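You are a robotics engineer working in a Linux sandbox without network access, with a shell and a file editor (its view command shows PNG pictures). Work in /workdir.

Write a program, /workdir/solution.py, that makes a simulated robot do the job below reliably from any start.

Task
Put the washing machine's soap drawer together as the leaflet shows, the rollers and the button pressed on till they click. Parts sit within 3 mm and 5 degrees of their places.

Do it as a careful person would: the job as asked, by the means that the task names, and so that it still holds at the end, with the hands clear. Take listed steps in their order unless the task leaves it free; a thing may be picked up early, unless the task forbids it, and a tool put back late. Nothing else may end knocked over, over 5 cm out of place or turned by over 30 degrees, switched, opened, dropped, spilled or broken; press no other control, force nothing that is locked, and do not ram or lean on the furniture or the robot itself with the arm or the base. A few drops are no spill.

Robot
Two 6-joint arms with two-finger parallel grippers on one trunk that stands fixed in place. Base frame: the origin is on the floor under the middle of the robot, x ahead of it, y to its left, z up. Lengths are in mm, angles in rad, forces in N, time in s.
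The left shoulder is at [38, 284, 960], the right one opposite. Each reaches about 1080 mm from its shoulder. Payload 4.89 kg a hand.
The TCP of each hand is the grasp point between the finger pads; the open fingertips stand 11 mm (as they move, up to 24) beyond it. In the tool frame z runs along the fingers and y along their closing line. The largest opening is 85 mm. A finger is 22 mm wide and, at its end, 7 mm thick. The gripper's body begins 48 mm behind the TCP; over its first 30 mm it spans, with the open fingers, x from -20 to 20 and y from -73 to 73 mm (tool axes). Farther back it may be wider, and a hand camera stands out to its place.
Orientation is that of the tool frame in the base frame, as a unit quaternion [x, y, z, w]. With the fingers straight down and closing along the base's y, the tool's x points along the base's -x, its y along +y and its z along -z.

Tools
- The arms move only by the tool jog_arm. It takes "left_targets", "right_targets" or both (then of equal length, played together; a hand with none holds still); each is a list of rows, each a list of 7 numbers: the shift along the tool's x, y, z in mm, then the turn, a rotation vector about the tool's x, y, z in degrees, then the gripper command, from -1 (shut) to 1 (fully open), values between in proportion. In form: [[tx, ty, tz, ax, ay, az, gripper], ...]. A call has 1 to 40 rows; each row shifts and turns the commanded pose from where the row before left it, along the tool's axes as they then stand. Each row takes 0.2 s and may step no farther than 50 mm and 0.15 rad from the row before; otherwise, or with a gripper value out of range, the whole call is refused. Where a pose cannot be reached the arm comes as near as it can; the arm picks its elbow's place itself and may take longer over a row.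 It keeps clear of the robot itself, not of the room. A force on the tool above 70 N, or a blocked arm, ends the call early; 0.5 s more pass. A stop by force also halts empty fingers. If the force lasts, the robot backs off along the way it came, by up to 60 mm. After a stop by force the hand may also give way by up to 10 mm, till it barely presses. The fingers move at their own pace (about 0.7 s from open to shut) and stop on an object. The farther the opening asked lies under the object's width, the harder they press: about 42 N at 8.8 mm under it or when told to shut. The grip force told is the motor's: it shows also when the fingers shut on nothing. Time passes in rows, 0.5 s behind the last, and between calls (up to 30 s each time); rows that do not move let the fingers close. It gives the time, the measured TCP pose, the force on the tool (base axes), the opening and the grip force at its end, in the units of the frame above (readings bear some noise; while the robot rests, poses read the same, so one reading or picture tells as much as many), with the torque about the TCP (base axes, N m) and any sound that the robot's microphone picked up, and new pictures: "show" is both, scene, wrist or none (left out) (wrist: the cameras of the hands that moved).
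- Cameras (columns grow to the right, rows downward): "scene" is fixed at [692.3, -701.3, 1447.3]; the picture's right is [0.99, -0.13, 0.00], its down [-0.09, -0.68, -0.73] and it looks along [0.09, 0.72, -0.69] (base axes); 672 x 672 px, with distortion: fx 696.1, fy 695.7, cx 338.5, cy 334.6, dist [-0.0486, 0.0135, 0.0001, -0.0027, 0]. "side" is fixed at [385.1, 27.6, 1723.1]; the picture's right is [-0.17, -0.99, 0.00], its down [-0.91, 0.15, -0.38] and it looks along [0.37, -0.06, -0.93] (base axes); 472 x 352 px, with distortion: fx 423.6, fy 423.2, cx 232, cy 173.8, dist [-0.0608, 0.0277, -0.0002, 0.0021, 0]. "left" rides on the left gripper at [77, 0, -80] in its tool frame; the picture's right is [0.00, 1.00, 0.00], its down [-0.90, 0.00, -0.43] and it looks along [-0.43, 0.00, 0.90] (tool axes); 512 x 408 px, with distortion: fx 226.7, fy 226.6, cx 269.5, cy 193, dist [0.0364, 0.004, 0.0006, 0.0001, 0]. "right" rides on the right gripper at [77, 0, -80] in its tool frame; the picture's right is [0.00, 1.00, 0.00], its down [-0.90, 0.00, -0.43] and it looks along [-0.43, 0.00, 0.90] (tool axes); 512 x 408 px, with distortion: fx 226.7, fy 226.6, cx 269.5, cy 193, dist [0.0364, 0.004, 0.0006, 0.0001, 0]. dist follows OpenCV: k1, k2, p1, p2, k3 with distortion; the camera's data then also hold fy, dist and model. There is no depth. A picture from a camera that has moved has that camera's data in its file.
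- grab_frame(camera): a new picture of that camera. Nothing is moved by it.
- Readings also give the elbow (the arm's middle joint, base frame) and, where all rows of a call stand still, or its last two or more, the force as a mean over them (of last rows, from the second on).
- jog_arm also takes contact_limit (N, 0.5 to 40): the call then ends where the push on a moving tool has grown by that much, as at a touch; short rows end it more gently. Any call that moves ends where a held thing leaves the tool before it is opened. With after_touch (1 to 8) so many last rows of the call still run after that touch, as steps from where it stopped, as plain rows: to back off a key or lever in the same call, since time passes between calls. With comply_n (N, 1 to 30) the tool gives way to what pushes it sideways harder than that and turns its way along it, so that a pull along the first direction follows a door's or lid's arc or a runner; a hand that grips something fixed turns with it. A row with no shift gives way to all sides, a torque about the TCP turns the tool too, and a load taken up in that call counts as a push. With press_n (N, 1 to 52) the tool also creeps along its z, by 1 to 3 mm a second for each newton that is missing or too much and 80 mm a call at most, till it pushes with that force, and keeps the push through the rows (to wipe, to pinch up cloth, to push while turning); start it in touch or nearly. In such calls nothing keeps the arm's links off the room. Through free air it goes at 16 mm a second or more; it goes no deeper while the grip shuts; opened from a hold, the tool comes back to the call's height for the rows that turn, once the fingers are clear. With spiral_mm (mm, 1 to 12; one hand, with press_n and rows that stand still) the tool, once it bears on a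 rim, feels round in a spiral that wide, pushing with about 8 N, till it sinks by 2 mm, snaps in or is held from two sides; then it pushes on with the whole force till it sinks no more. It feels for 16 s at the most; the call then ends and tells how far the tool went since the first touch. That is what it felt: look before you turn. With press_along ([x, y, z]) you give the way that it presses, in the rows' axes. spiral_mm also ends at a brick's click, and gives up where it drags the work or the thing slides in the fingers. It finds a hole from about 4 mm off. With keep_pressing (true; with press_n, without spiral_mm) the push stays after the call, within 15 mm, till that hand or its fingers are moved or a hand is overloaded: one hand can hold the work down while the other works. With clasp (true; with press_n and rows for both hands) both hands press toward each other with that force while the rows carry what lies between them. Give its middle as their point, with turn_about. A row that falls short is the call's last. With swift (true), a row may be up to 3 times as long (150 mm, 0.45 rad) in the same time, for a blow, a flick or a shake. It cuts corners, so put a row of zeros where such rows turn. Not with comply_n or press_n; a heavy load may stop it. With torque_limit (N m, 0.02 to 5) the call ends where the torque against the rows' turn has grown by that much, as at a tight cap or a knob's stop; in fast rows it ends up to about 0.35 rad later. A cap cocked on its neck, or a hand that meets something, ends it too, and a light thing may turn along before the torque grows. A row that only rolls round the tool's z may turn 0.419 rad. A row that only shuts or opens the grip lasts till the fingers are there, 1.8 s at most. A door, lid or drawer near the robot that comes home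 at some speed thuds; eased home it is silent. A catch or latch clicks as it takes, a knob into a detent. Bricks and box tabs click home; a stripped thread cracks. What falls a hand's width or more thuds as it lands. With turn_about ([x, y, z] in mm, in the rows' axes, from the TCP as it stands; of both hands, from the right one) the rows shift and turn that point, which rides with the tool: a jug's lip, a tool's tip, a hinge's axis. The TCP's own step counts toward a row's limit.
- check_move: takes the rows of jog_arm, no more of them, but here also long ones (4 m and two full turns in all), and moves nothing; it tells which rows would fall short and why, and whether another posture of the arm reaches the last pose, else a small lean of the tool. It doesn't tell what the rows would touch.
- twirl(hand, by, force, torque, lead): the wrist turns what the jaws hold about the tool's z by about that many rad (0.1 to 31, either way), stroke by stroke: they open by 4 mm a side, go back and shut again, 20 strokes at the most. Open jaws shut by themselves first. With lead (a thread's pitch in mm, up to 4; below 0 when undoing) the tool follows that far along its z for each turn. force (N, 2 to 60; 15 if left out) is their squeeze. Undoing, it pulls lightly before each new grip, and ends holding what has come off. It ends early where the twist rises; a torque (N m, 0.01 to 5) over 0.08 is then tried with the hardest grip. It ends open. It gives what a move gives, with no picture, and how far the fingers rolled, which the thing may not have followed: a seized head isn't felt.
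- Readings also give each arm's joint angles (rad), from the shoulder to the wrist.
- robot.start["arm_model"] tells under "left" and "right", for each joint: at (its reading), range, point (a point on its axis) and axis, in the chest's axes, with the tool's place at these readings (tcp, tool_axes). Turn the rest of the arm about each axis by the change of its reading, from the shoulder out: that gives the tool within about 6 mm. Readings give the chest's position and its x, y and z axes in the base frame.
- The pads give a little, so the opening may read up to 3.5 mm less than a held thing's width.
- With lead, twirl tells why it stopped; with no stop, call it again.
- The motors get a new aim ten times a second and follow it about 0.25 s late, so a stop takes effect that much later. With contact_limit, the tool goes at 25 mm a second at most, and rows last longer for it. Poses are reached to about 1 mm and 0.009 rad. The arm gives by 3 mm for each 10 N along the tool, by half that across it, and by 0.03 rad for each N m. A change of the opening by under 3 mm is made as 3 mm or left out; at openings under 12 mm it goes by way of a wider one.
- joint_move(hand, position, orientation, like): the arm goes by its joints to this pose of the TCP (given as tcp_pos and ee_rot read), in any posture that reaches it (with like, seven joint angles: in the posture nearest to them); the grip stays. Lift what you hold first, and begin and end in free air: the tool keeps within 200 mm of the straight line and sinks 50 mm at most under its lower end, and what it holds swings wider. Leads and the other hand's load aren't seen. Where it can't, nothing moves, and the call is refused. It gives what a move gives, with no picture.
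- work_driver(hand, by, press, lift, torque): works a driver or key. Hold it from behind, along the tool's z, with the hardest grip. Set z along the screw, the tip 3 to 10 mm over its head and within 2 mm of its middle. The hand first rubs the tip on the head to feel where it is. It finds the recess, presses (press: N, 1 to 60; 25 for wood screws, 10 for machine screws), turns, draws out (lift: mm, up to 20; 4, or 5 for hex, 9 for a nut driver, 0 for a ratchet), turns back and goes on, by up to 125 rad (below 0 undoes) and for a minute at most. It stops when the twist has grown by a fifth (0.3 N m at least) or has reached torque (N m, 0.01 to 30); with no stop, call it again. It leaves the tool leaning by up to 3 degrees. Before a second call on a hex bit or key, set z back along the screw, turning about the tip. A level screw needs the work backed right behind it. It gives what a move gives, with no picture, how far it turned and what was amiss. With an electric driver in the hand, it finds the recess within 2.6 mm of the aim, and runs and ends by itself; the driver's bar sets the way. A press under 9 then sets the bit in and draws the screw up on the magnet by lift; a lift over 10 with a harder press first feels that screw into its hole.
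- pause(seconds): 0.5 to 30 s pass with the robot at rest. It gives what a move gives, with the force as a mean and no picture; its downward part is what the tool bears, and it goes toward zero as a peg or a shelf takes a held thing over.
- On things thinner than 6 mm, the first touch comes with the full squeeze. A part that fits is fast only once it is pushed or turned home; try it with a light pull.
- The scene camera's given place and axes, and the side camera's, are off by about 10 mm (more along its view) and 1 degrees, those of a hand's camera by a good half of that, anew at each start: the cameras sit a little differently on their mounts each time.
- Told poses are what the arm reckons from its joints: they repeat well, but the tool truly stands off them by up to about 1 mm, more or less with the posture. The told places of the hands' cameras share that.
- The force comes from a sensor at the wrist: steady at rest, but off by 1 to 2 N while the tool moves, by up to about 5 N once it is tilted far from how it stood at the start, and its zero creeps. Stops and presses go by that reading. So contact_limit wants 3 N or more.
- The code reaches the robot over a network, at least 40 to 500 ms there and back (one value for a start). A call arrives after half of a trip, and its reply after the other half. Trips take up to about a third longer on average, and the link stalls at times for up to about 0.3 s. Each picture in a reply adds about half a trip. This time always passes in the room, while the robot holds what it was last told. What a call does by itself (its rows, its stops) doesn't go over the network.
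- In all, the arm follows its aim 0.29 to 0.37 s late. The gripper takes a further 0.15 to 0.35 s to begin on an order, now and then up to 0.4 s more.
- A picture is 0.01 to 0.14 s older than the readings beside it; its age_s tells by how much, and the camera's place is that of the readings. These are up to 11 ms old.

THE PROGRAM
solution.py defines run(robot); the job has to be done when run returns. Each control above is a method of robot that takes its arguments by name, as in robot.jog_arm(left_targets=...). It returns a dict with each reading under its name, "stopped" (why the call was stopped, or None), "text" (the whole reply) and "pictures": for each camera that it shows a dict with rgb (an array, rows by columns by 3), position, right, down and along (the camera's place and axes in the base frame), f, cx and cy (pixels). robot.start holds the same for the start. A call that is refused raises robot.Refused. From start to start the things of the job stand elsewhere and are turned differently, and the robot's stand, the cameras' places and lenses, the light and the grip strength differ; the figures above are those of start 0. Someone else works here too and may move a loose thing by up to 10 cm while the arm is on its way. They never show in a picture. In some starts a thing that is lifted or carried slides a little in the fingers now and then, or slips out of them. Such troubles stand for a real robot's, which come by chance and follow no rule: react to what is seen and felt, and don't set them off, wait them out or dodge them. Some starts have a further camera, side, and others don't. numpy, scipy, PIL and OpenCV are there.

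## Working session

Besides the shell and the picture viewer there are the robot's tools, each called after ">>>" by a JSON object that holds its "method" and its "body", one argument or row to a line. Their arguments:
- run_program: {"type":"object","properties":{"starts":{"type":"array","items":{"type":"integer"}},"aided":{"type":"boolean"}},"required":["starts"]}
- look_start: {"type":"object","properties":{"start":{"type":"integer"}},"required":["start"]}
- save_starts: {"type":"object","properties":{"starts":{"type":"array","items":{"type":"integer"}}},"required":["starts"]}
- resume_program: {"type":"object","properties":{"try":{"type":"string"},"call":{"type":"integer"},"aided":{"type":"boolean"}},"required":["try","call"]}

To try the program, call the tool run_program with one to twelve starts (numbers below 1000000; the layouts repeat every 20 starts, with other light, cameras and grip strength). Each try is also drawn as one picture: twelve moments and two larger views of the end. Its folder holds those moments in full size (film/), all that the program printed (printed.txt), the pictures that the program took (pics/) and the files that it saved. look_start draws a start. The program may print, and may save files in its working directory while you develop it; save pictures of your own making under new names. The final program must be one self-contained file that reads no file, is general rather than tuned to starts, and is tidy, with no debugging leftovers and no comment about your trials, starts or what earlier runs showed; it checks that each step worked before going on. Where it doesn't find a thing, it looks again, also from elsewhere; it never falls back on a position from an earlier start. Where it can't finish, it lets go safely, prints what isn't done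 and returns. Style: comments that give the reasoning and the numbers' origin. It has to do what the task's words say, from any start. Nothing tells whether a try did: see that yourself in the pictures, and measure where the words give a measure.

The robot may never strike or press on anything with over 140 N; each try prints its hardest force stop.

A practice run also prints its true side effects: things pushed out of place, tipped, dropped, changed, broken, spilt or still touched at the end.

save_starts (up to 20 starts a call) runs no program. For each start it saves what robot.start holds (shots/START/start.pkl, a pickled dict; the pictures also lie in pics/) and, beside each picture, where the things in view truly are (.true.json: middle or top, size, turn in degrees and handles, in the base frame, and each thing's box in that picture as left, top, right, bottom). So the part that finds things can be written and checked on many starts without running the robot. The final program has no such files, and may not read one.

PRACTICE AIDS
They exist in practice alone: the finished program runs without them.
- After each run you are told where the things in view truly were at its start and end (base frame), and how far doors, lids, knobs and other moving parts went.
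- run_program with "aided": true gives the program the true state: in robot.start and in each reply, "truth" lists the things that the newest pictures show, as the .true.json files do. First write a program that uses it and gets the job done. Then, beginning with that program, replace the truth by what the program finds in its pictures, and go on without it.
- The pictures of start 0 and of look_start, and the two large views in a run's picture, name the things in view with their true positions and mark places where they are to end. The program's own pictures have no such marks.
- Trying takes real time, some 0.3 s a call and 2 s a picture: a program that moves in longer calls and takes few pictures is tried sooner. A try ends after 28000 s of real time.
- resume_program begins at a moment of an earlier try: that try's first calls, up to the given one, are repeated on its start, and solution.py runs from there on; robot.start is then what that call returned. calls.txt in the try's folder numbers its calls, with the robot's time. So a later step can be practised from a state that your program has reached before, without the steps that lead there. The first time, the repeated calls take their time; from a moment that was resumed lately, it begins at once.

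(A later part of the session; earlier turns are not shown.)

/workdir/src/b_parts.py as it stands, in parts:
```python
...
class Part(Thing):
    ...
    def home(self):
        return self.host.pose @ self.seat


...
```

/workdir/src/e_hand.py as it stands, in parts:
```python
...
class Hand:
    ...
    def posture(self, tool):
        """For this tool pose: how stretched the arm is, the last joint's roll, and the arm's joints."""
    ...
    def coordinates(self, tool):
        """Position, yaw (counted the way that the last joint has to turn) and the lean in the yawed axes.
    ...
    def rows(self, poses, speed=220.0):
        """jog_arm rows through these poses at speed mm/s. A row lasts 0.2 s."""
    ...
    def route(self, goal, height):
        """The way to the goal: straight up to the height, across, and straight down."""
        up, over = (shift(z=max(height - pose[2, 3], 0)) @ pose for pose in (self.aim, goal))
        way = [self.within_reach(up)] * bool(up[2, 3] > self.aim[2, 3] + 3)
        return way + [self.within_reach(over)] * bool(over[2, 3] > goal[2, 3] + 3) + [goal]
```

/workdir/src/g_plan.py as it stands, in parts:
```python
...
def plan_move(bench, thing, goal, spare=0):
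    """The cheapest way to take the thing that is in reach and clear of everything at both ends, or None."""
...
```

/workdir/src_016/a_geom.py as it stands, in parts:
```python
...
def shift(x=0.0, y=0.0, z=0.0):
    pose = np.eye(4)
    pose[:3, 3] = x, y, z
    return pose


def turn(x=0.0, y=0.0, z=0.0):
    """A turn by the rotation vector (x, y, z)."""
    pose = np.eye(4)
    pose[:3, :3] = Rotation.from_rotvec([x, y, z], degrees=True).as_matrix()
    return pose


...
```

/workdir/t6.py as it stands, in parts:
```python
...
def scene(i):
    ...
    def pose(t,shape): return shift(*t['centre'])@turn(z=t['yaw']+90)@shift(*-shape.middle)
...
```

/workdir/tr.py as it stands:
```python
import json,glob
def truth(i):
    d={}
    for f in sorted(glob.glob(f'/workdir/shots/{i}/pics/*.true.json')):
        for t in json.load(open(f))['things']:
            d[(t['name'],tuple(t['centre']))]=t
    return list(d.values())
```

>>> {"method": "run_program", "body": {
  "starts": [101,111,110,123],
  "aided": true
}}

```text
start 101: the program ran to its end; ended at 829 s after 378 calls; force stops 0; side effects: none; picture: runs/017_start101/film.png
truly, at the start (base frame, mm): soap drawer shell middle [695.0, 21.0, 765.0], turned -179.0 degrees; blue softener insert middle [824.0, 215.0, 766.0], turned -90.0 degrees; white siphon tube middle [666.0, 215.0, 774.0], turned -90.0 degrees; blue softener cover middle [736.0, 215.0, 750.0], turned -90.0 degrees; pink bleach insert middle [686.0, 407.0, 762.0], turned 83.0 degrees; white siphon tube middle [666.0, 305.0, 774.0], turned -90.0 degrees; pink bleach cover middle [795.0, 314.0, 750.0], turned 165.0 degrees; blue liquid flap middle [751.0, -281.0, 772.0], turned -94.0 degrees; grey prewash comb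 middle [758.0, -181.0, 772.0], turned -94.0 degrees; white front panel middle [823.0, -236.0, 778.0], turned -94.0 degrees; black guide roller middle [698.0, -167.0, 751.0], turned -94.0 degrees; black guide roller middle [691.0, -287.0, 751.0], turned -94.0 degrees; orange release button middle [694.0, -227.0, 752.0], turned -94.0 degrees; cup tray middle [750.0, 260.0, 746.0], turned -90.0 degrees; panel tray middle [754.0, -231.0, 749.0], turned -94.0 degrees
truly, at the end (base frame, mm): soap drawer shell middle [696.0, 21.0, 765.0], turned -178.0 degrees; blue softener insert middle [695.0, 70.0, 766.0], turned 2.0 degrees; white siphon tube middle [696.0, 71.0, 780.0], turned -107.0 degrees; blue softener cover middle [696.0, 71.0, 788.0], turned -178.0 degrees; pink bleach insert middle [698.0, -16.0, 766.0], turned 2.0 degrees; white siphon tube middle [698.0, -16.0, 780.0], turned -83.0 degrees; pink bleach cover middle [698.0, -16.0, 788.0], turned 1.0 degrees; blue liquid flap middle [748.0, -10.0, 772.0], turned 2.0 degrees; grey prewash comb middle [646.0, 37.0, 772.0], turned 2.0 degrees; white front panel middle [693.0, 134.0, 774.0], turned -178.0 degrees; black guide roller middle [791.0, -70.0, 770.0], turned -107.0 degrees; black guide roller middle [607.0, -75.0, 770.0], turned -93.0 degrees; orange release button middle [699.0, -69.0, 784.0], turned -3.0 degrees; cup tray middle [750.0, 260.0, 746.0], turned -90.0 degrees; panel tray middle [754.0, -231.0, 749.0], turned -94.0 degrees
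blue insert: it is not where it was
real 1350 cpu 94 views 132

start 111: the program ran to its end; ended at 643 s after 293 calls; force stops 0; side effects: none; picture: runs/017_start111/film.png
truly, at the start (base frame, mm): soap drawer shell middle [732.0, -16.0, 765.0], turned -91.0 degrees; blue softener insert middle [824.0, 165.0, 766.0], turned -90.0 degrees; white siphon tube middle [666.0, 165.0, 774.0], turned -90.0 degrees; blue softener cover middle [736.0, 165.0, 750.0], turned -90.0 degrees; pink bleach insert middle [729.0, 241.0, 766.0], turned -17.0 degrees; white siphon tube middle [666.0, 255.0, 774.0], turned -90.0 degrees; pink bleach cover middle [797.0, 381.0, 747.0], turned -40.0 degrees; blue liquid flap middle [720.0, -330.0, 772.0], turned -82.0 degrees; grey prewash comb middle [707.0, -231.0, 772.0], turned -82.0 degrees; white front panel middle [781.0, -272.0, 778.0], turned -82.0 degrees; black guide roller middle [646.0, -229.0, 751.0], turned -82.0 degrees; black guide roller middle [662.0, -348.0, 751.0], turned -82.0 degrees; orange release button middle [654.0, -289.0, 752.0], turned -82.0 degrees; panel tray middle [713.0, -281.0, 749.0], turned -82.0 degrees; cup tray middle [750.0, 210.0, 746.0], turned -90.0 degrees
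truly, at the end (base frame, mm): soap drawer shell middle [731.0, -14.0, 765.0], turned -91.0 degrees; blue softener insert middle [682.0, -14.0, 766.0], turned -91.0 degrees; white siphon tube middle [768.0, -15.0, 780.0], turned -89.0 degrees; blue softener cover middle [682.0, -14.0, 788.0], turned -91.0 degrees; pink bleach insert middle [768.0, -15.0, 766.0], turned -91.0 degrees; white siphon tube middle [683.0, -15.0, 780.0], turned -117.0 degrees; pink bleach cover middle [768.0, -15.0, 788.0], turned -91.0 degrees; blue liquid flap middle [764.0, 36.0, 772.0], turned -91.0 degrees; grey prewash comb middle [713.0, -64.0, 772.0], turned -91.0 degrees; white front panel middle [618.0, -12.0, 774.0], turned -91.0 degrees; black guide roller middle [823.0, -108.0, 770.0], turned -178.0 degrees; black guide roller middle [826.0, 76.0, 770.0], turned 7.0 degrees; orange release button middle [821.0, -16.0, 784.0], turned -86.0 degrees; panel tray middle [713.0, -281.0, 749.0], turned -82.0 degrees; cup tray middle [750.0, 210.0, 746.0], turned -90.0 degrees
real 1030 cpu 98 views 113

start 110: the program ran to its end; ended at 822 s after 398 calls; force stops 0; side effects: none; picture: runs/017_start110/film.png
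truly, at the start (base frame, mm): soap drawer shell middle [756.0, -33.0, 765.0], turned 98.0 degrees; blue softener insert middle [874.0, 165.0, 766.0], turned -90.0 degrees; white siphon tube middle [716.0, 165.0, 774.0], turned -90.0 degrees; blue softener cover middle [786.0, 165.0, 750.0], turned -90.0 degrees; pink bleach insert middle [792.0, 371.0, 762.0], turned -143.0 degrees; white siphon tube middle [716.0, 255.0, 774.0], turned -90.0 degrees; pink bleach cover middle [824.0, 245.0, 750.0], turned -42.0 degrees; blue liquid flap middle [787.0, -331.0, 772.0], turned -91.0 degrees; grey prewash comb middle [788.0, -231.0, 772.0], turned -91.0 degrees; white front panel middle [856.0, -281.0, 778.0], turned -91.0 degrees; black guide roller middle [728.0, -220.0, 751.0], turned -91.0 degrees; black guide roller middle [727.0, -340.0, 751.0], turned -91.0 degrees; orange release button middle [727.0, -280.0, 752.0], turned -91.0 degrees; cup tray middle [800.0, 210.0, 746.0], turned -90.0 degrees
truly, at the end (base frame, mm): soap drawer shell middle [758.0, -32.0, 765.0], turned 98.0 degrees; blue softener insert middle [808.0, -25.0, 766.0], turned -82.0 degrees; white siphon tube middle [809.0, -25.0, 780.0], turned -101.0 degrees; blue softener cover middle [808.0, -25.0, 788.0], turned -82.0 degrees; pink bleach insert middle [723.0, -38.0, 766.0], turned 98.0 degrees; white siphon tube middle [723.0, -37.0, 780.0], turned -112.0 degrees; pink bleach cover middle [722.0, -37.0, 789.0], turned -82.0 degrees; blue liquid flap middle [734.0, -86.0, 772.0], turned -82.0 degrees; grey prewash comb middle [769.0, 21.0, 772.0], turned -82.0 degrees; white front panel middle [856.0, -281.0, 778.0], turned -91.0 degrees; black guide roller middle [679.0, -136.0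, 770.0], turned -173.0 degrees; black guide roller middle [653.0, 46.0, 770.0], turned 7.0 degrees; orange release button middle [669.0, -45.0, 784.0], turned -78.0 degrees; panel tray middle [787.0, -281.0, 749.0], turned -91.0 degrees
panel: the right hand did not get there: it fell short
panel: the right hand did not get there: it fell short
panel: the right hand did not get there: it fell short
panel: the right hand did not get there: it fell short
panel: the right hand did not get there: it fell short
panel: the right hand did not get there: it fell short
TROUBLE gave up on the panel
real 1283 cpu 102 views 148

start 123: the program ran to its end; ended at 721 s after 358 calls; force stops 0; side effects: none; picture: runs/017_start123/film.png
truly, at the start (base frame, mm): soap drawer shell middle [797.0, 29.0, 765.0], turned -88.0 degrees; blue softener insert middle [824.0, 215.0, 766.0], turned -90.0 degrees; white siphon tube middle [666.0, 215.0, 774.0], turned -90.0 degrees; blue softener cover middle [736.0, 215.0, 750.0], turned -90.0 degrees; pink bleach insert middle [768.0, 295.0, 766.0], turned 170.0 degrees; white siphon tube middle [666.0, 305.0, 774.0], turned -90.0 degrees; pink bleach cover middle [768.0, 423.0, 747.0], turned -65.0 degrees; blue liquid flap middle [780.0, -281.0, 772.0], turned -79.0 degrees; grey prewash comb middle [761.0, -182.0, 772.0], turned -79.0 degrees; white front panel middle [838.0, -219.0, 778.0], turned -79.0 degrees; black guide roller middle [700.0, -184.0, 751.0], turned -79.0 degrees; black guide roller middle [723.0, -302.0, 751.0], turned -79.0 degrees; orange release button middle [711.0, -243.0, 752.0], turned -79.0 degrees; panel tray middle [770.0, -231.0, 749.0], turned -79.0 degrees; cup tray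 middle [750.0, 260.0, 746.0], turned -90.0 degrees
truly, at the end (base frame, mm): soap drawer shell middle [799.0, 29.0, 765.0], turned -88.0 degrees; blue softener insert middle [750.0, 27.0, 767.0], turned -88.0 degrees; white siphon tube middle [750.0, 28.0, 781.0], turned -91.0 degrees; blue softener cover middle [749.0, 29.0, 789.0], turned -88.0 degrees; pink bleach insert middle [836.0, 31.0, 766.0], turned 92.0 degrees; white siphon tube middle [836.0, 31.0, 780.0], turned -110.0 degrees; pink bleach cover middle [835.0, 31.0, 788.0], turned -87.0 degrees; blue liquid flap middle [829.0, 81.0, 772.0], turned -88.0 degrees; grey prewash comb middle [782.0, -21.0, 772.0], turned -88.0 degrees; white front panel middle [685.0, 24.0, 774.0], turned -88.0 degrees; black guide roller middle [896.0, -59.0, 770.0], turned -4.0 degrees; black guide roller middle [888.0, 125.0, 770.0], turned -121.0 degrees; orange release button middle [889.0, 33.0, 784.0], turned -64.0 degrees; cup tray middle [750.0, 260.0, 746.0], turned -90.0 degrees; panel tray middle [770.0, -231.0, 749.0], turned -79.0 degrees
real 1181 cpu 103 views 122
```

```bash
cd /workdir && grep -v "   push" runs/017_start110/log.txt | cut -c1-190 | sed -n '/checkpoint.*comb/,$p'
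```

```text
[67] checkpoint 161 comb
[67] ===== comb right 1.10 <-0.0 0.0 70.3 yaw 0.0 lean [ 0. -0.]>
[68] confirm 0.78 0.79 106 <788.92 -230.31 740.57 yaw -0.70 rv [-0.   -0.02]>
[69] confirm 0.78 0.80 145 <788.52 -230.28 743.18 yaw -0.99 rv [-0.01 -0.02]>
[69] gripped 22.10 [-0.59  0.24  0.49] [ 0.44 -0.07 -0.01 -0.1  -0.3   0.33]
[70]    other 0.04 [-2.33  0.13 -2.1  -0.07  3.01 -0.  ]
[70] held 0.82 [-0.44  0.16 -0.28 -0.04 -0.06 -0.02] 22.10
[70] seat 0.09 0 (0 0)
[71] held 0.93 [-0.37  0.35 -0.32 -0.02 -0.06 -0.04] 22.10
[71] shell 0.90 537 [-0.21 -0.    0.15 -0.    0.02 -0.05]
[72] held 0.91 [-0.27  0.26 -0.46 -0.03 -0.04 -0.03] 22.10
[72] shell 0.94 436 [ 0.16  0.25  0.11 -0.   -0.01 -0.02]
[72] lowered False <0.85 -0.10 -0.50 yaw 0.16 rv [-0.08  0.17]> [-1.43 -0.89  4.93] None
[72] pushed <1.14 0.14 -0.50 yaw -0.31 rv [-0.   -0.29]>
[74] shell 0.89 1055 [ 0.31 -0.02  0.2   0.   -0.03 -0.05]
[74] inspect 0.78 1.00 205 [ 0.65  0.96  0.12  1.74 -0.12  0.19]
[74] checkpoint 181 flap
[74] ===== flap right 1.32 <-0.0 0.0 70.3 yaw 0.0 lean [ 0. -0.]>
[75] confirm 0.72 0.72 99 <787.01 -329.97 742.54 yaw -0.87 rv [-0.   -0.01]>
[76] confirm 0.81 0.81 145 <787.45 -330.33 743.07 yaw -0.83 rv [-0.01 -0.02]>
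[76] gripped 22.10 [0.49 0.8  0.08] [-0.19  0.47 -0.34 -0.33 -0.08  0.19]
[77] held 0.97 [-0.2   0.43 -0.09 -0.13 -0.02 -0.03] 22.10
[77] seat 0.31 0 (0 0)
[78] held 0.95 [ 0.09  0.42  0.08 -0.03 -0.06  0.  ] 22.10
[78] shell 0.92 498 [ 0.01 -0.08 -0.29  0.01  0.04 -0.05]
[79] held 0.98 [-0.29  0.07  0.   -0.03 -0.06 -0.01] 22.10
[79] shell 0.92 474 [ 0.12  0.1  -0.08  0.   -0.01  0.03]
[79] lowered False <1.40 -0.43 -0.05 yaw 0.08 rv [-0.22 -0.29]> [-1.47  0.69  4.65] None
[79] pushed <1.70 -0.21 -0.15 yaw 0.08 rv [-0.12 -0.53]>
[81] shell 0.87 1152 [ 0.1   0.15  0.27  0.01 -0.01  0.03]
[81] inspect 0.85 0.94 234 [ 0.53  0.07  0.13 -0.01  0.03 -0.1 ]
[81] checkpoint 200 left roller
[81] ===== left roller right 1.89 <-0.0 0.0 28.4 yaw 0.0 lean [ 0. -0.]>
[82] confirm 0.92 0.94 77 <727.82 -219.73 745.12 yaw -0.24 rv [ 0. -0.]>
[83] confirm 0.91 0.97 90 <727.72 -219.66 745.03 yaw -0.27 rv [ 0. -0.]>
[83] gripped 18.10 [0.   0.04 0.42] [ 0.23  0.08 -0.24 -0.46 -0.22  0.17]
[84] held 0.90 [ 0.06  0.18  0.03 -0.01 -0.07  0.  ] 18.10
[84] seat 0.83 0 (0 0)
[85]    other -0.00 [-0.54  0.18  1.08 -0.01 -0.61 -0.  ]
[85] held 0.73 [ 0.11  0.15  0.2  -0.   -0.02  0.  ] 18.10
[85] shell 0.89 345 [ 0.12 -0.24 -0.1  -0.01  0.02  0.01]
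[86]    other -0.01 [-0.49  0.27  0.93  0.01  0.7   0.  ]
[86] held 0.72 [ 0.06  0.25  0.15  0.01 -0.02 -0.  ] 18.10
[86] shell 0.92 223 [ 0.15 -0.12 -0.26  0.01 -0.01 -0.03]
[86] lowered True <0.09 0.04 1.99 yaw -0.06 rv [ 0.11 -0.14]> [0.21 0.12 0.48] stopped in row 7 (right hand): the force on the tool changed by as much as was asked; the commanded pose now li
[86] pushed <0.05 0.33 0.69 yaw -0.06 rv [0.29 0.01]>
[88] shell 0.96 520 [-0.    0.4   0.23 -0.03  0.01  0.06]
[88] inspect 0.87 1.00 146 [ 0.06 -0.08  0.54 -0.78  0.32  0.14]
[88] checkpoint 220 right roller
[88] ===== right roller right 1.73 <-0.0 0.0 28.4 yaw 0.0 lean [ 0. -0.]>
[89] confirm 0.83 0.90 78 <726.27 -339.72 744.95 yaw 0.40 rv [-0. -0.]>
[90] confirm 0.89 0.97 90 <726.20 -339.44 745.01 yaw 0.19 rv [-0. -0.]>
[90] gripped 18.10 [-0.01 -0.24  0.35] [-0.24  0.72  0.21  0.12  0.    0.14]
[91] held 0.90 [-0.01  0.34 -0.03  0.01 -0.05 -0.  ] 18.10
[91] seat 0.80 0 (0 0)
[92] held 0.94 [ 0.14  0.17  0.2   0.01 -0.06  0.  ] 18.10
[92] shell 0.90 386 [-0.19 -0.32 -0.17  0.01  0.01 -0.01]
[93]    other -0.00 [-0.4   0.01  0.68  0.    0.2   0.  ]
[93] held 0.88 [ 0.04  0.01  0.05  0.   -0.04  0.  ] 18.10
[93] shell 0.89 267 [-0.18 -0.05  0.07  0.   -0.01  0.02]
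[93] lowered True <0.20 -0.64 10.07 yaw 0.03 rv [ 0.17 -0.06]> [ 0.87  0.79 -0.18] stopped in row 6 (right hand): the force on the tool changed by as much as was asked; the commanded pose no
[93] pushed <0.24 -1.01 1.78 yaw 0.03 rv [-0.17 -0.2 ]>
[95] shell 0.89 571 [ 0.4   0.21  0.11  0.01  0.   -0.12]
[95] inspect 0.88 0.96 147 [ 0.45  0.11  1.92  0.82 -0.2  -0.06]
[96] shell 0.94 385 [ 0.5   0.39 -0.12 -0.04 -0.01 -0.01]
[96] touch right <837.3 -97.8 803.9 yaw 8.0 lean [-0. -0.]> 0.27
[96] touch left <652.3 46.3 800.8 yaw 8.0 lean [-0. -0.]> 1.68
[96] pressed -0.02 [-3.4  -0.27 23.35] 1
[98] shell 0.87 1079 [ 0.13 -0.14 -0.09  0.01  0.01  0.01]
[98] inspect 0.84 0.96 154 [ 0.14 -0.32  0.62 -0.29 -1.25  0.18]
[98] checkpoint 262 button
[98] ===== button right 1.06 <-0.0 0.0 28.3 yaw 0.0 lean [ 0. -0.]>
[99] confirm 0.70 0.70 76 <726.83 -279.75 745.95 yaw -0.51 rv [-0. -0.]>
[100] confirm 0.95 0.95 92 <727.09 -279.63 745.00 yaw -2.42 rv [-0. -0.]>
[100] gripped 22.10 [ 0.07 -0.44  0.57] [-0.   -0.14  2.34  0.12  0.23  0.29]
[101] held 0.95 [ 0.19  0.05  0.2  -0.   -0.09 -0.  ] 22.10
[101] seat 0.01 0 (0 0)
[102]    other 0.00 [ 0.51  0.03 -0.56  0.02 -1.45 -0.  ]
[102] held 0.87 [ 0.14  0.02  0.12  0.02 -0.06  0.  ] 22.10
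[102] shell 0.93 409 [-0.4  -0.13  0.24  0.02 -0.   -0.06]
[103] held 0.95 [ 0.16  0.    0.03  0.   -0.08  0.  ] 22.10
[103] shell 0.97 260 [ 0.28  0.03 -0.2   0.   -0.01 -0.04]
[103] lowered True <0.44 -0.54 7.76 yaw 0.08 rv [0.02 0.05]> [-1.37  0.13  0.28] stopped in row 5 (right hand): the force on the tool changed by as much as was asked; the commanded pose now 
[103] pushed <0.27 -0.20 2.16 yaw 0.08 rv [-0.  -0.3]>
[105] shell 0.93 1149 [ 0.24  0.3   0.26 -0.01 -0.02  0.06]
[105] inspect 0.87 0.90 156 [ 0.2  -0.15  2.17 -0.02 -0.51 -0.31]
[106] shell 0.96 335 [-0.15 -0.27 -0.2   0.    0.03 -0.04]
[106] touch right <668.3 -44.5 815.9 yaw 23.0 lean [-0. -0.]> 1.72
[106] pressed 0.32 [-2.57 -1.24 29.32] 1
[108] shell 0.91 1064 [ 0.34  0.18  0.09  0.01 -0.01  0.03]
[108] inspect 0.87 0.96 157 [-0.1  -0.22  1.11 -0.18 -0.83 -0.03]
[108] checkpoint 298 panel
[108] ===== panel right 4.51 <-4.5 5.3 80.6 yaw 90.0 lean [-16.   0.]>
[109] confirm 0.68 0.97 175 <855.53 -281.13 743.83 yaw -0.80 rv [ 0.01 -0.01]>
[110] confirm 0.68 0.97 166 <855.34 -280.78 744.65 yaw -0.79 rv [ 0.01 -0.01]>
[110] gripped 12.00 [ 0.2  -0.13 -0.29] [ 0.12  0.01  0.02  0.13 -0.04 -0.  ]
[111] held 0.95 [ 0.19  0.12  0.13 -0.05 -0.07 -0.01] 12.00
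[111] seat 1.54 0 (0 0)
[111] TROUBLE panel the right hand did not get there: it fell short
[112] held 0.96 [-0.06  0.11  0.21 -0.07 -0.08 -0.06] 12.00
[115] look for panel ((0.65 0.87 0.99 578 <855.55 -281.54 744.00 yaw -1.13 rv [-0.   -0.02]>) (0.42 0.61 0.97 844 <846.77 -281.31 743.86 yaw 178.91 rv [0. 0.]>))
[115] ===== panel right 4.50 <-4.5 5.3 80.6 yaw 90.0 lean [-16.   0.]>
[116] confirm 0.67 0.98 175 <855.07 -281.44 744.03 yaw -1.15 rv [-0.   -0.01]>
[117] confirm 0.69 0.98 166 <855.19 -281.68 744.72 yaw -1.09 rv [ 0. -0.]>
[117] gripped 12.00 [ 0.09 -0.53  0.29] [ 0.17  0.22  0.06 -0.18  0.09  0.11]
[118] held 0.95 [-0.29  0.05  0.22 -0.04 -0.08  0.03] 12.00
[118] seat 1.53 0 (0 0)
[118] TROUBLE panel the right hand did not get there: it fell short
[119]    other 0.15 [ 0.05 -0.04  2.52 -0.31 -2.1   0.06]
[119] SLID
[119] held 0.97 [ 0.  0.  0.  0. -0.  0.] 12.00
[122] look for panel ((0.69 0.90 0.99 573 <856.02 -279.64 743.91 yaw -1.01 rv [-0.   -0.03]>) (0.40 0.51 0.73 864 <854.65 -279.88 750.38 yaw 178.93 rv [ 0. -0.]>))
[122] ===== panel right 4.50 <-4.5 5.3 80.6 yaw 90.0 lean [-16.   0.]>
[123] confirm 0.70 0.96 177 <855.50 -278.32 741.85 yaw -1.09 rv [-0.   -0.02]>
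[124] confirm 0.70 0.97 166 <855.83 -279.38 744.74 yaw -1.03 rv [ 0.   -0.02]>
[124] gripped 12.00 [ 1.   -0.22  0.43] [-0.27 -0.11 -0.26 -0.03 -0.21  0.06]
[125] held 0.94 [ 0.2   0.17  0.08 -0.01 -0.04  0.06] 12.00
[125] seat 1.52 0 (0 0)
[125] TROUBLE panel the right hand did not get there: it fell short
[126] held 0.96 [ 0.14 -0.07  0.16 -0.14 -0.05  0.04] 12.00
[129] look for panel ((0.69 0.88 0.97 573 <855.94 -280.05 744.04 yaw -0.89 rv [-0.   -0.03]>) (0.43 0.61 0.94 833 <847.29 -279.94 744.08 yaw 179.05 rv [0.   0.03]>))
[129] ===== panel right 4.50 <-4.5 5.3 80.6 yaw 90.0 lean [-16.   0.]>
[130] confirm 0.71 0.98 177 <855.73 -280.24 743.94 yaw -0.98 rv [ 0.   -0.02]>
[131] confirm 0.69 0.98 166 <855.65 -279.84 744.70 yaw -0.88 rv [ 0.   -0.02]>
[131] gripped 12.00 [ 0.92  0.27 -0.28] [ 0.15 -0.42 -0.15 -0.18  0.11 -0.07]
[132] held 0.93 [ 0.16  0.26  0.12  0.03 -0.08 -0.04] 12.00
[132] seat 1.51 0 (0 0)
[132] TROUBLE panel the right hand did not get there: it fell short
[133] held 0.94 [-0.02 -0.    0.24 -0.1  -0.08 -0.02] 12.00
[136] look for panel ((0.66 0.88 1.00 577 <855.86 -280.00 743.86 yaw -1.03 rv [-0.   -0.03]>) (0.41 0.54 0.73 867 <854.36 -279.60 751.05 yaw 178.89 rv [-0. -0.]>))
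[136] ===== panel right 4.50 <-4.5 5.3 80.6 yaw 90.0 lean [-16.   0.]>
[137] confirm 0.71 0.98 177 <855.46 -280.10 744.03 yaw -1.09 rv [-0.   -0.02]>
[138] confirm 0.71 0.97 166 <855.36 -279.93 744.61 yaw -1.02 rv [ 0.   -0.02]>
[138] gripped 12.00 [0.51 0.31 0.46] [ 0.42 -0.21 -0.46  0.31 -0.2   0.18]
[139] held 0.94 [-0.1  -0.16  0.21 -0.15 -0.07  0.15] 12.00
[139] seat 1.57 0 (0 0)
[139] TROUBLE panel the right hand did not get there: it fell short
[140] held 0.95 [ 0.1  -0.02  0.2  -0.16 -0.07  0.07] 12.00
[143] look for panel ((0.69 0.90 0.99 575 <855.98 -280.28 743.87 yaw -0.86 rv [-0.   -0.03]>) (0.43 0.62 0.96 836 <847.32 -280.18 743.71 yaw 179.10 rv [0.   0.01]>))
[143] ===== panel right 4.50 <-4.5 5.3 80.6 yaw 90.0 lean [-16.   0.]>
[144] confirm 0.72 0.96 175 <855.81 -280.20 743.73 yaw -0.93 rv [ 0.   -0.02]>
[145] confirm 0.68 0.96 164 <855.81 -280.19 744.54 yaw -0.89 rv [ 0.   -0.01]>
[145] gripped 12.00 [0.86 0.21 0.01] [-0.39 -0.14  0.58 -0.11  0.04  0.08]
[146] held 0.95 [-0.1  -0.08  0.12 -0.01 -0.05 -0.01] 12.00
[146] seat 1.53 0 (0 0)
[146] TROUBLE panel the right hand did not get there: it fell short
[147] held 0.95 [-0.06  0.19  0.21 -0.05 -0.06  0.09] 12.00
```

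View /workdir/runs/017_start110/film.png

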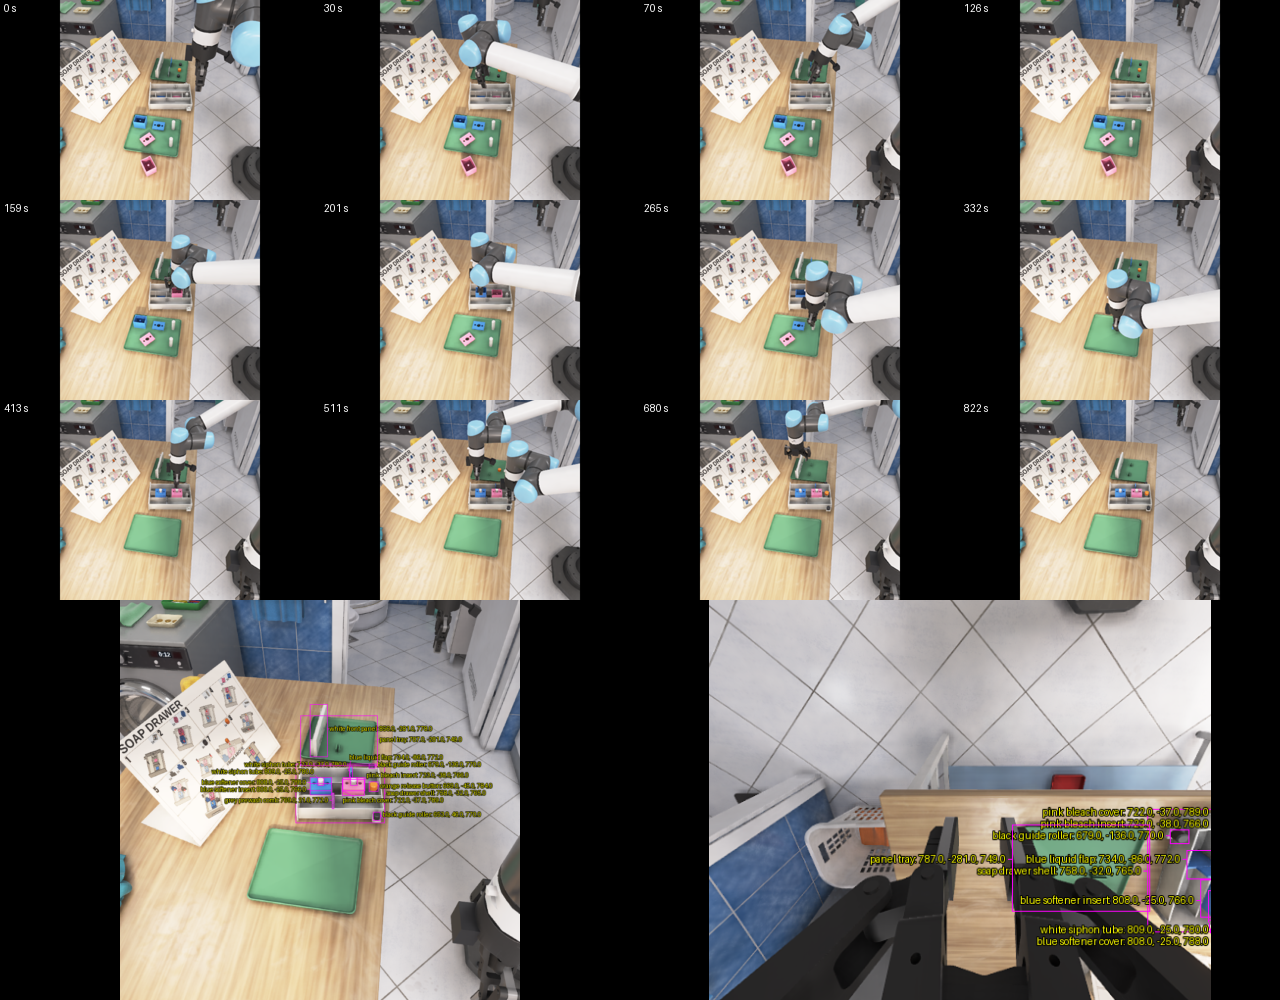

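```bash
cd /workdir && cat > t15.py <<'EOF'
from t6 import *
b=scene(10)
for p in b.parts[:-1]: p.pose=p.home;p.fitted=True
p=b.parts[-1];pl=plan_move(b,p,p.home,p.spare);h=pl.hand
a=shift(z=85)@p.pose@pl.turn@pl.grasp;g=shift(z=88)@p.home@pl.grasp
h.aim=a
for r in h.rows(h.route(g,0)):
    h.aim=h.aim@shift(*r[:3])@turn(*r[3:6]);print(h.coordinates(h.aim),np.round(h.posture(h.aim)[:2],3))
EOF
python t15.py
```

```text
[ 852.39 -264.05  909.56   81.23   -0.     16.      0.  ] [ 0.91 74.44]
[ 853.44 -252.51  909.51   73.45   -0.     16.      0.  ] [ 0.93 65.83]
[ 854.49 -240.97  909.47   65.68   -0.     16.      0.  ] [ 0.94 57.39]
[ 855.53 -229.43  909.42   57.91   -0.     16.      0.  ] [ 0.96 49.11]
[ 856.58 -217.89  909.37   50.14   -0.     16.      0.  ] [ 0.97 41.  ]
[ 857.63 -206.36  909.33   42.36   -0.     16.      0.  ] [ 0.98 33.03]
[ 858.68 -194.82  909.28   34.59   -0.     16.      0.  ] [ 0.99 25.2 ]
[ 859.72 -183.28  909.24   26.82   -0.     16.      0.  ] [ 1.   17.46]
[ 860.77 -171.74  909.19   19.05   -0.     16.      0.  ] [1.01 9.8 ]
[ 861.82 -160.2   909.15   11.27   -0.     16.      0.  ] [1.02 2.19]
[ 862.86 -148.67  909.1     3.5    -0.     16.      0.  ] [ 1.02 -5.42]
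[ 863.91 -137.13  909.06   -4.27   -0.     16.      0.  ] [  1.02 -13.05]
[ 864.96 -125.59  909.01  -12.05   -0.     16.      0.  ] [  1.02 -20.73]
[ 866.01 -114.05  908.97  -19.82   -0.     16.      0.  ] [  1.02 -28.5 ]
[ 867.05 -102.51  908.92  -27.59   -0.     16.      0.  ] [  1.02 -36.38]
[868.1  -90.98 908.87 -35.36  -0.    16.     0.  ] [  1.01 -44.38]
[869.15 -79.44 908.83 -43.14  -0.    16.     0.  ] [  1.01 -52.54]
[870.2  -67.9  908.78 -50.91  -0.    16.     0.  ] [  1.   -60.85]
[871.24 -56.36 908.74 -58.68  -0.    16.     0.  ] [  0.99 -69.32]
[872.29 -44.82 908.69 -66.45  -0.    16.     0.  ] [  0.99 -77.93]
[873.34 -33.29 908.65 -74.23  -0.    16.     0.  ] [  0.98 -86.67]
[874.39 -21.75 908.6  -82.    -0.    16.     0.  ] [  0.98 -95.51]
```

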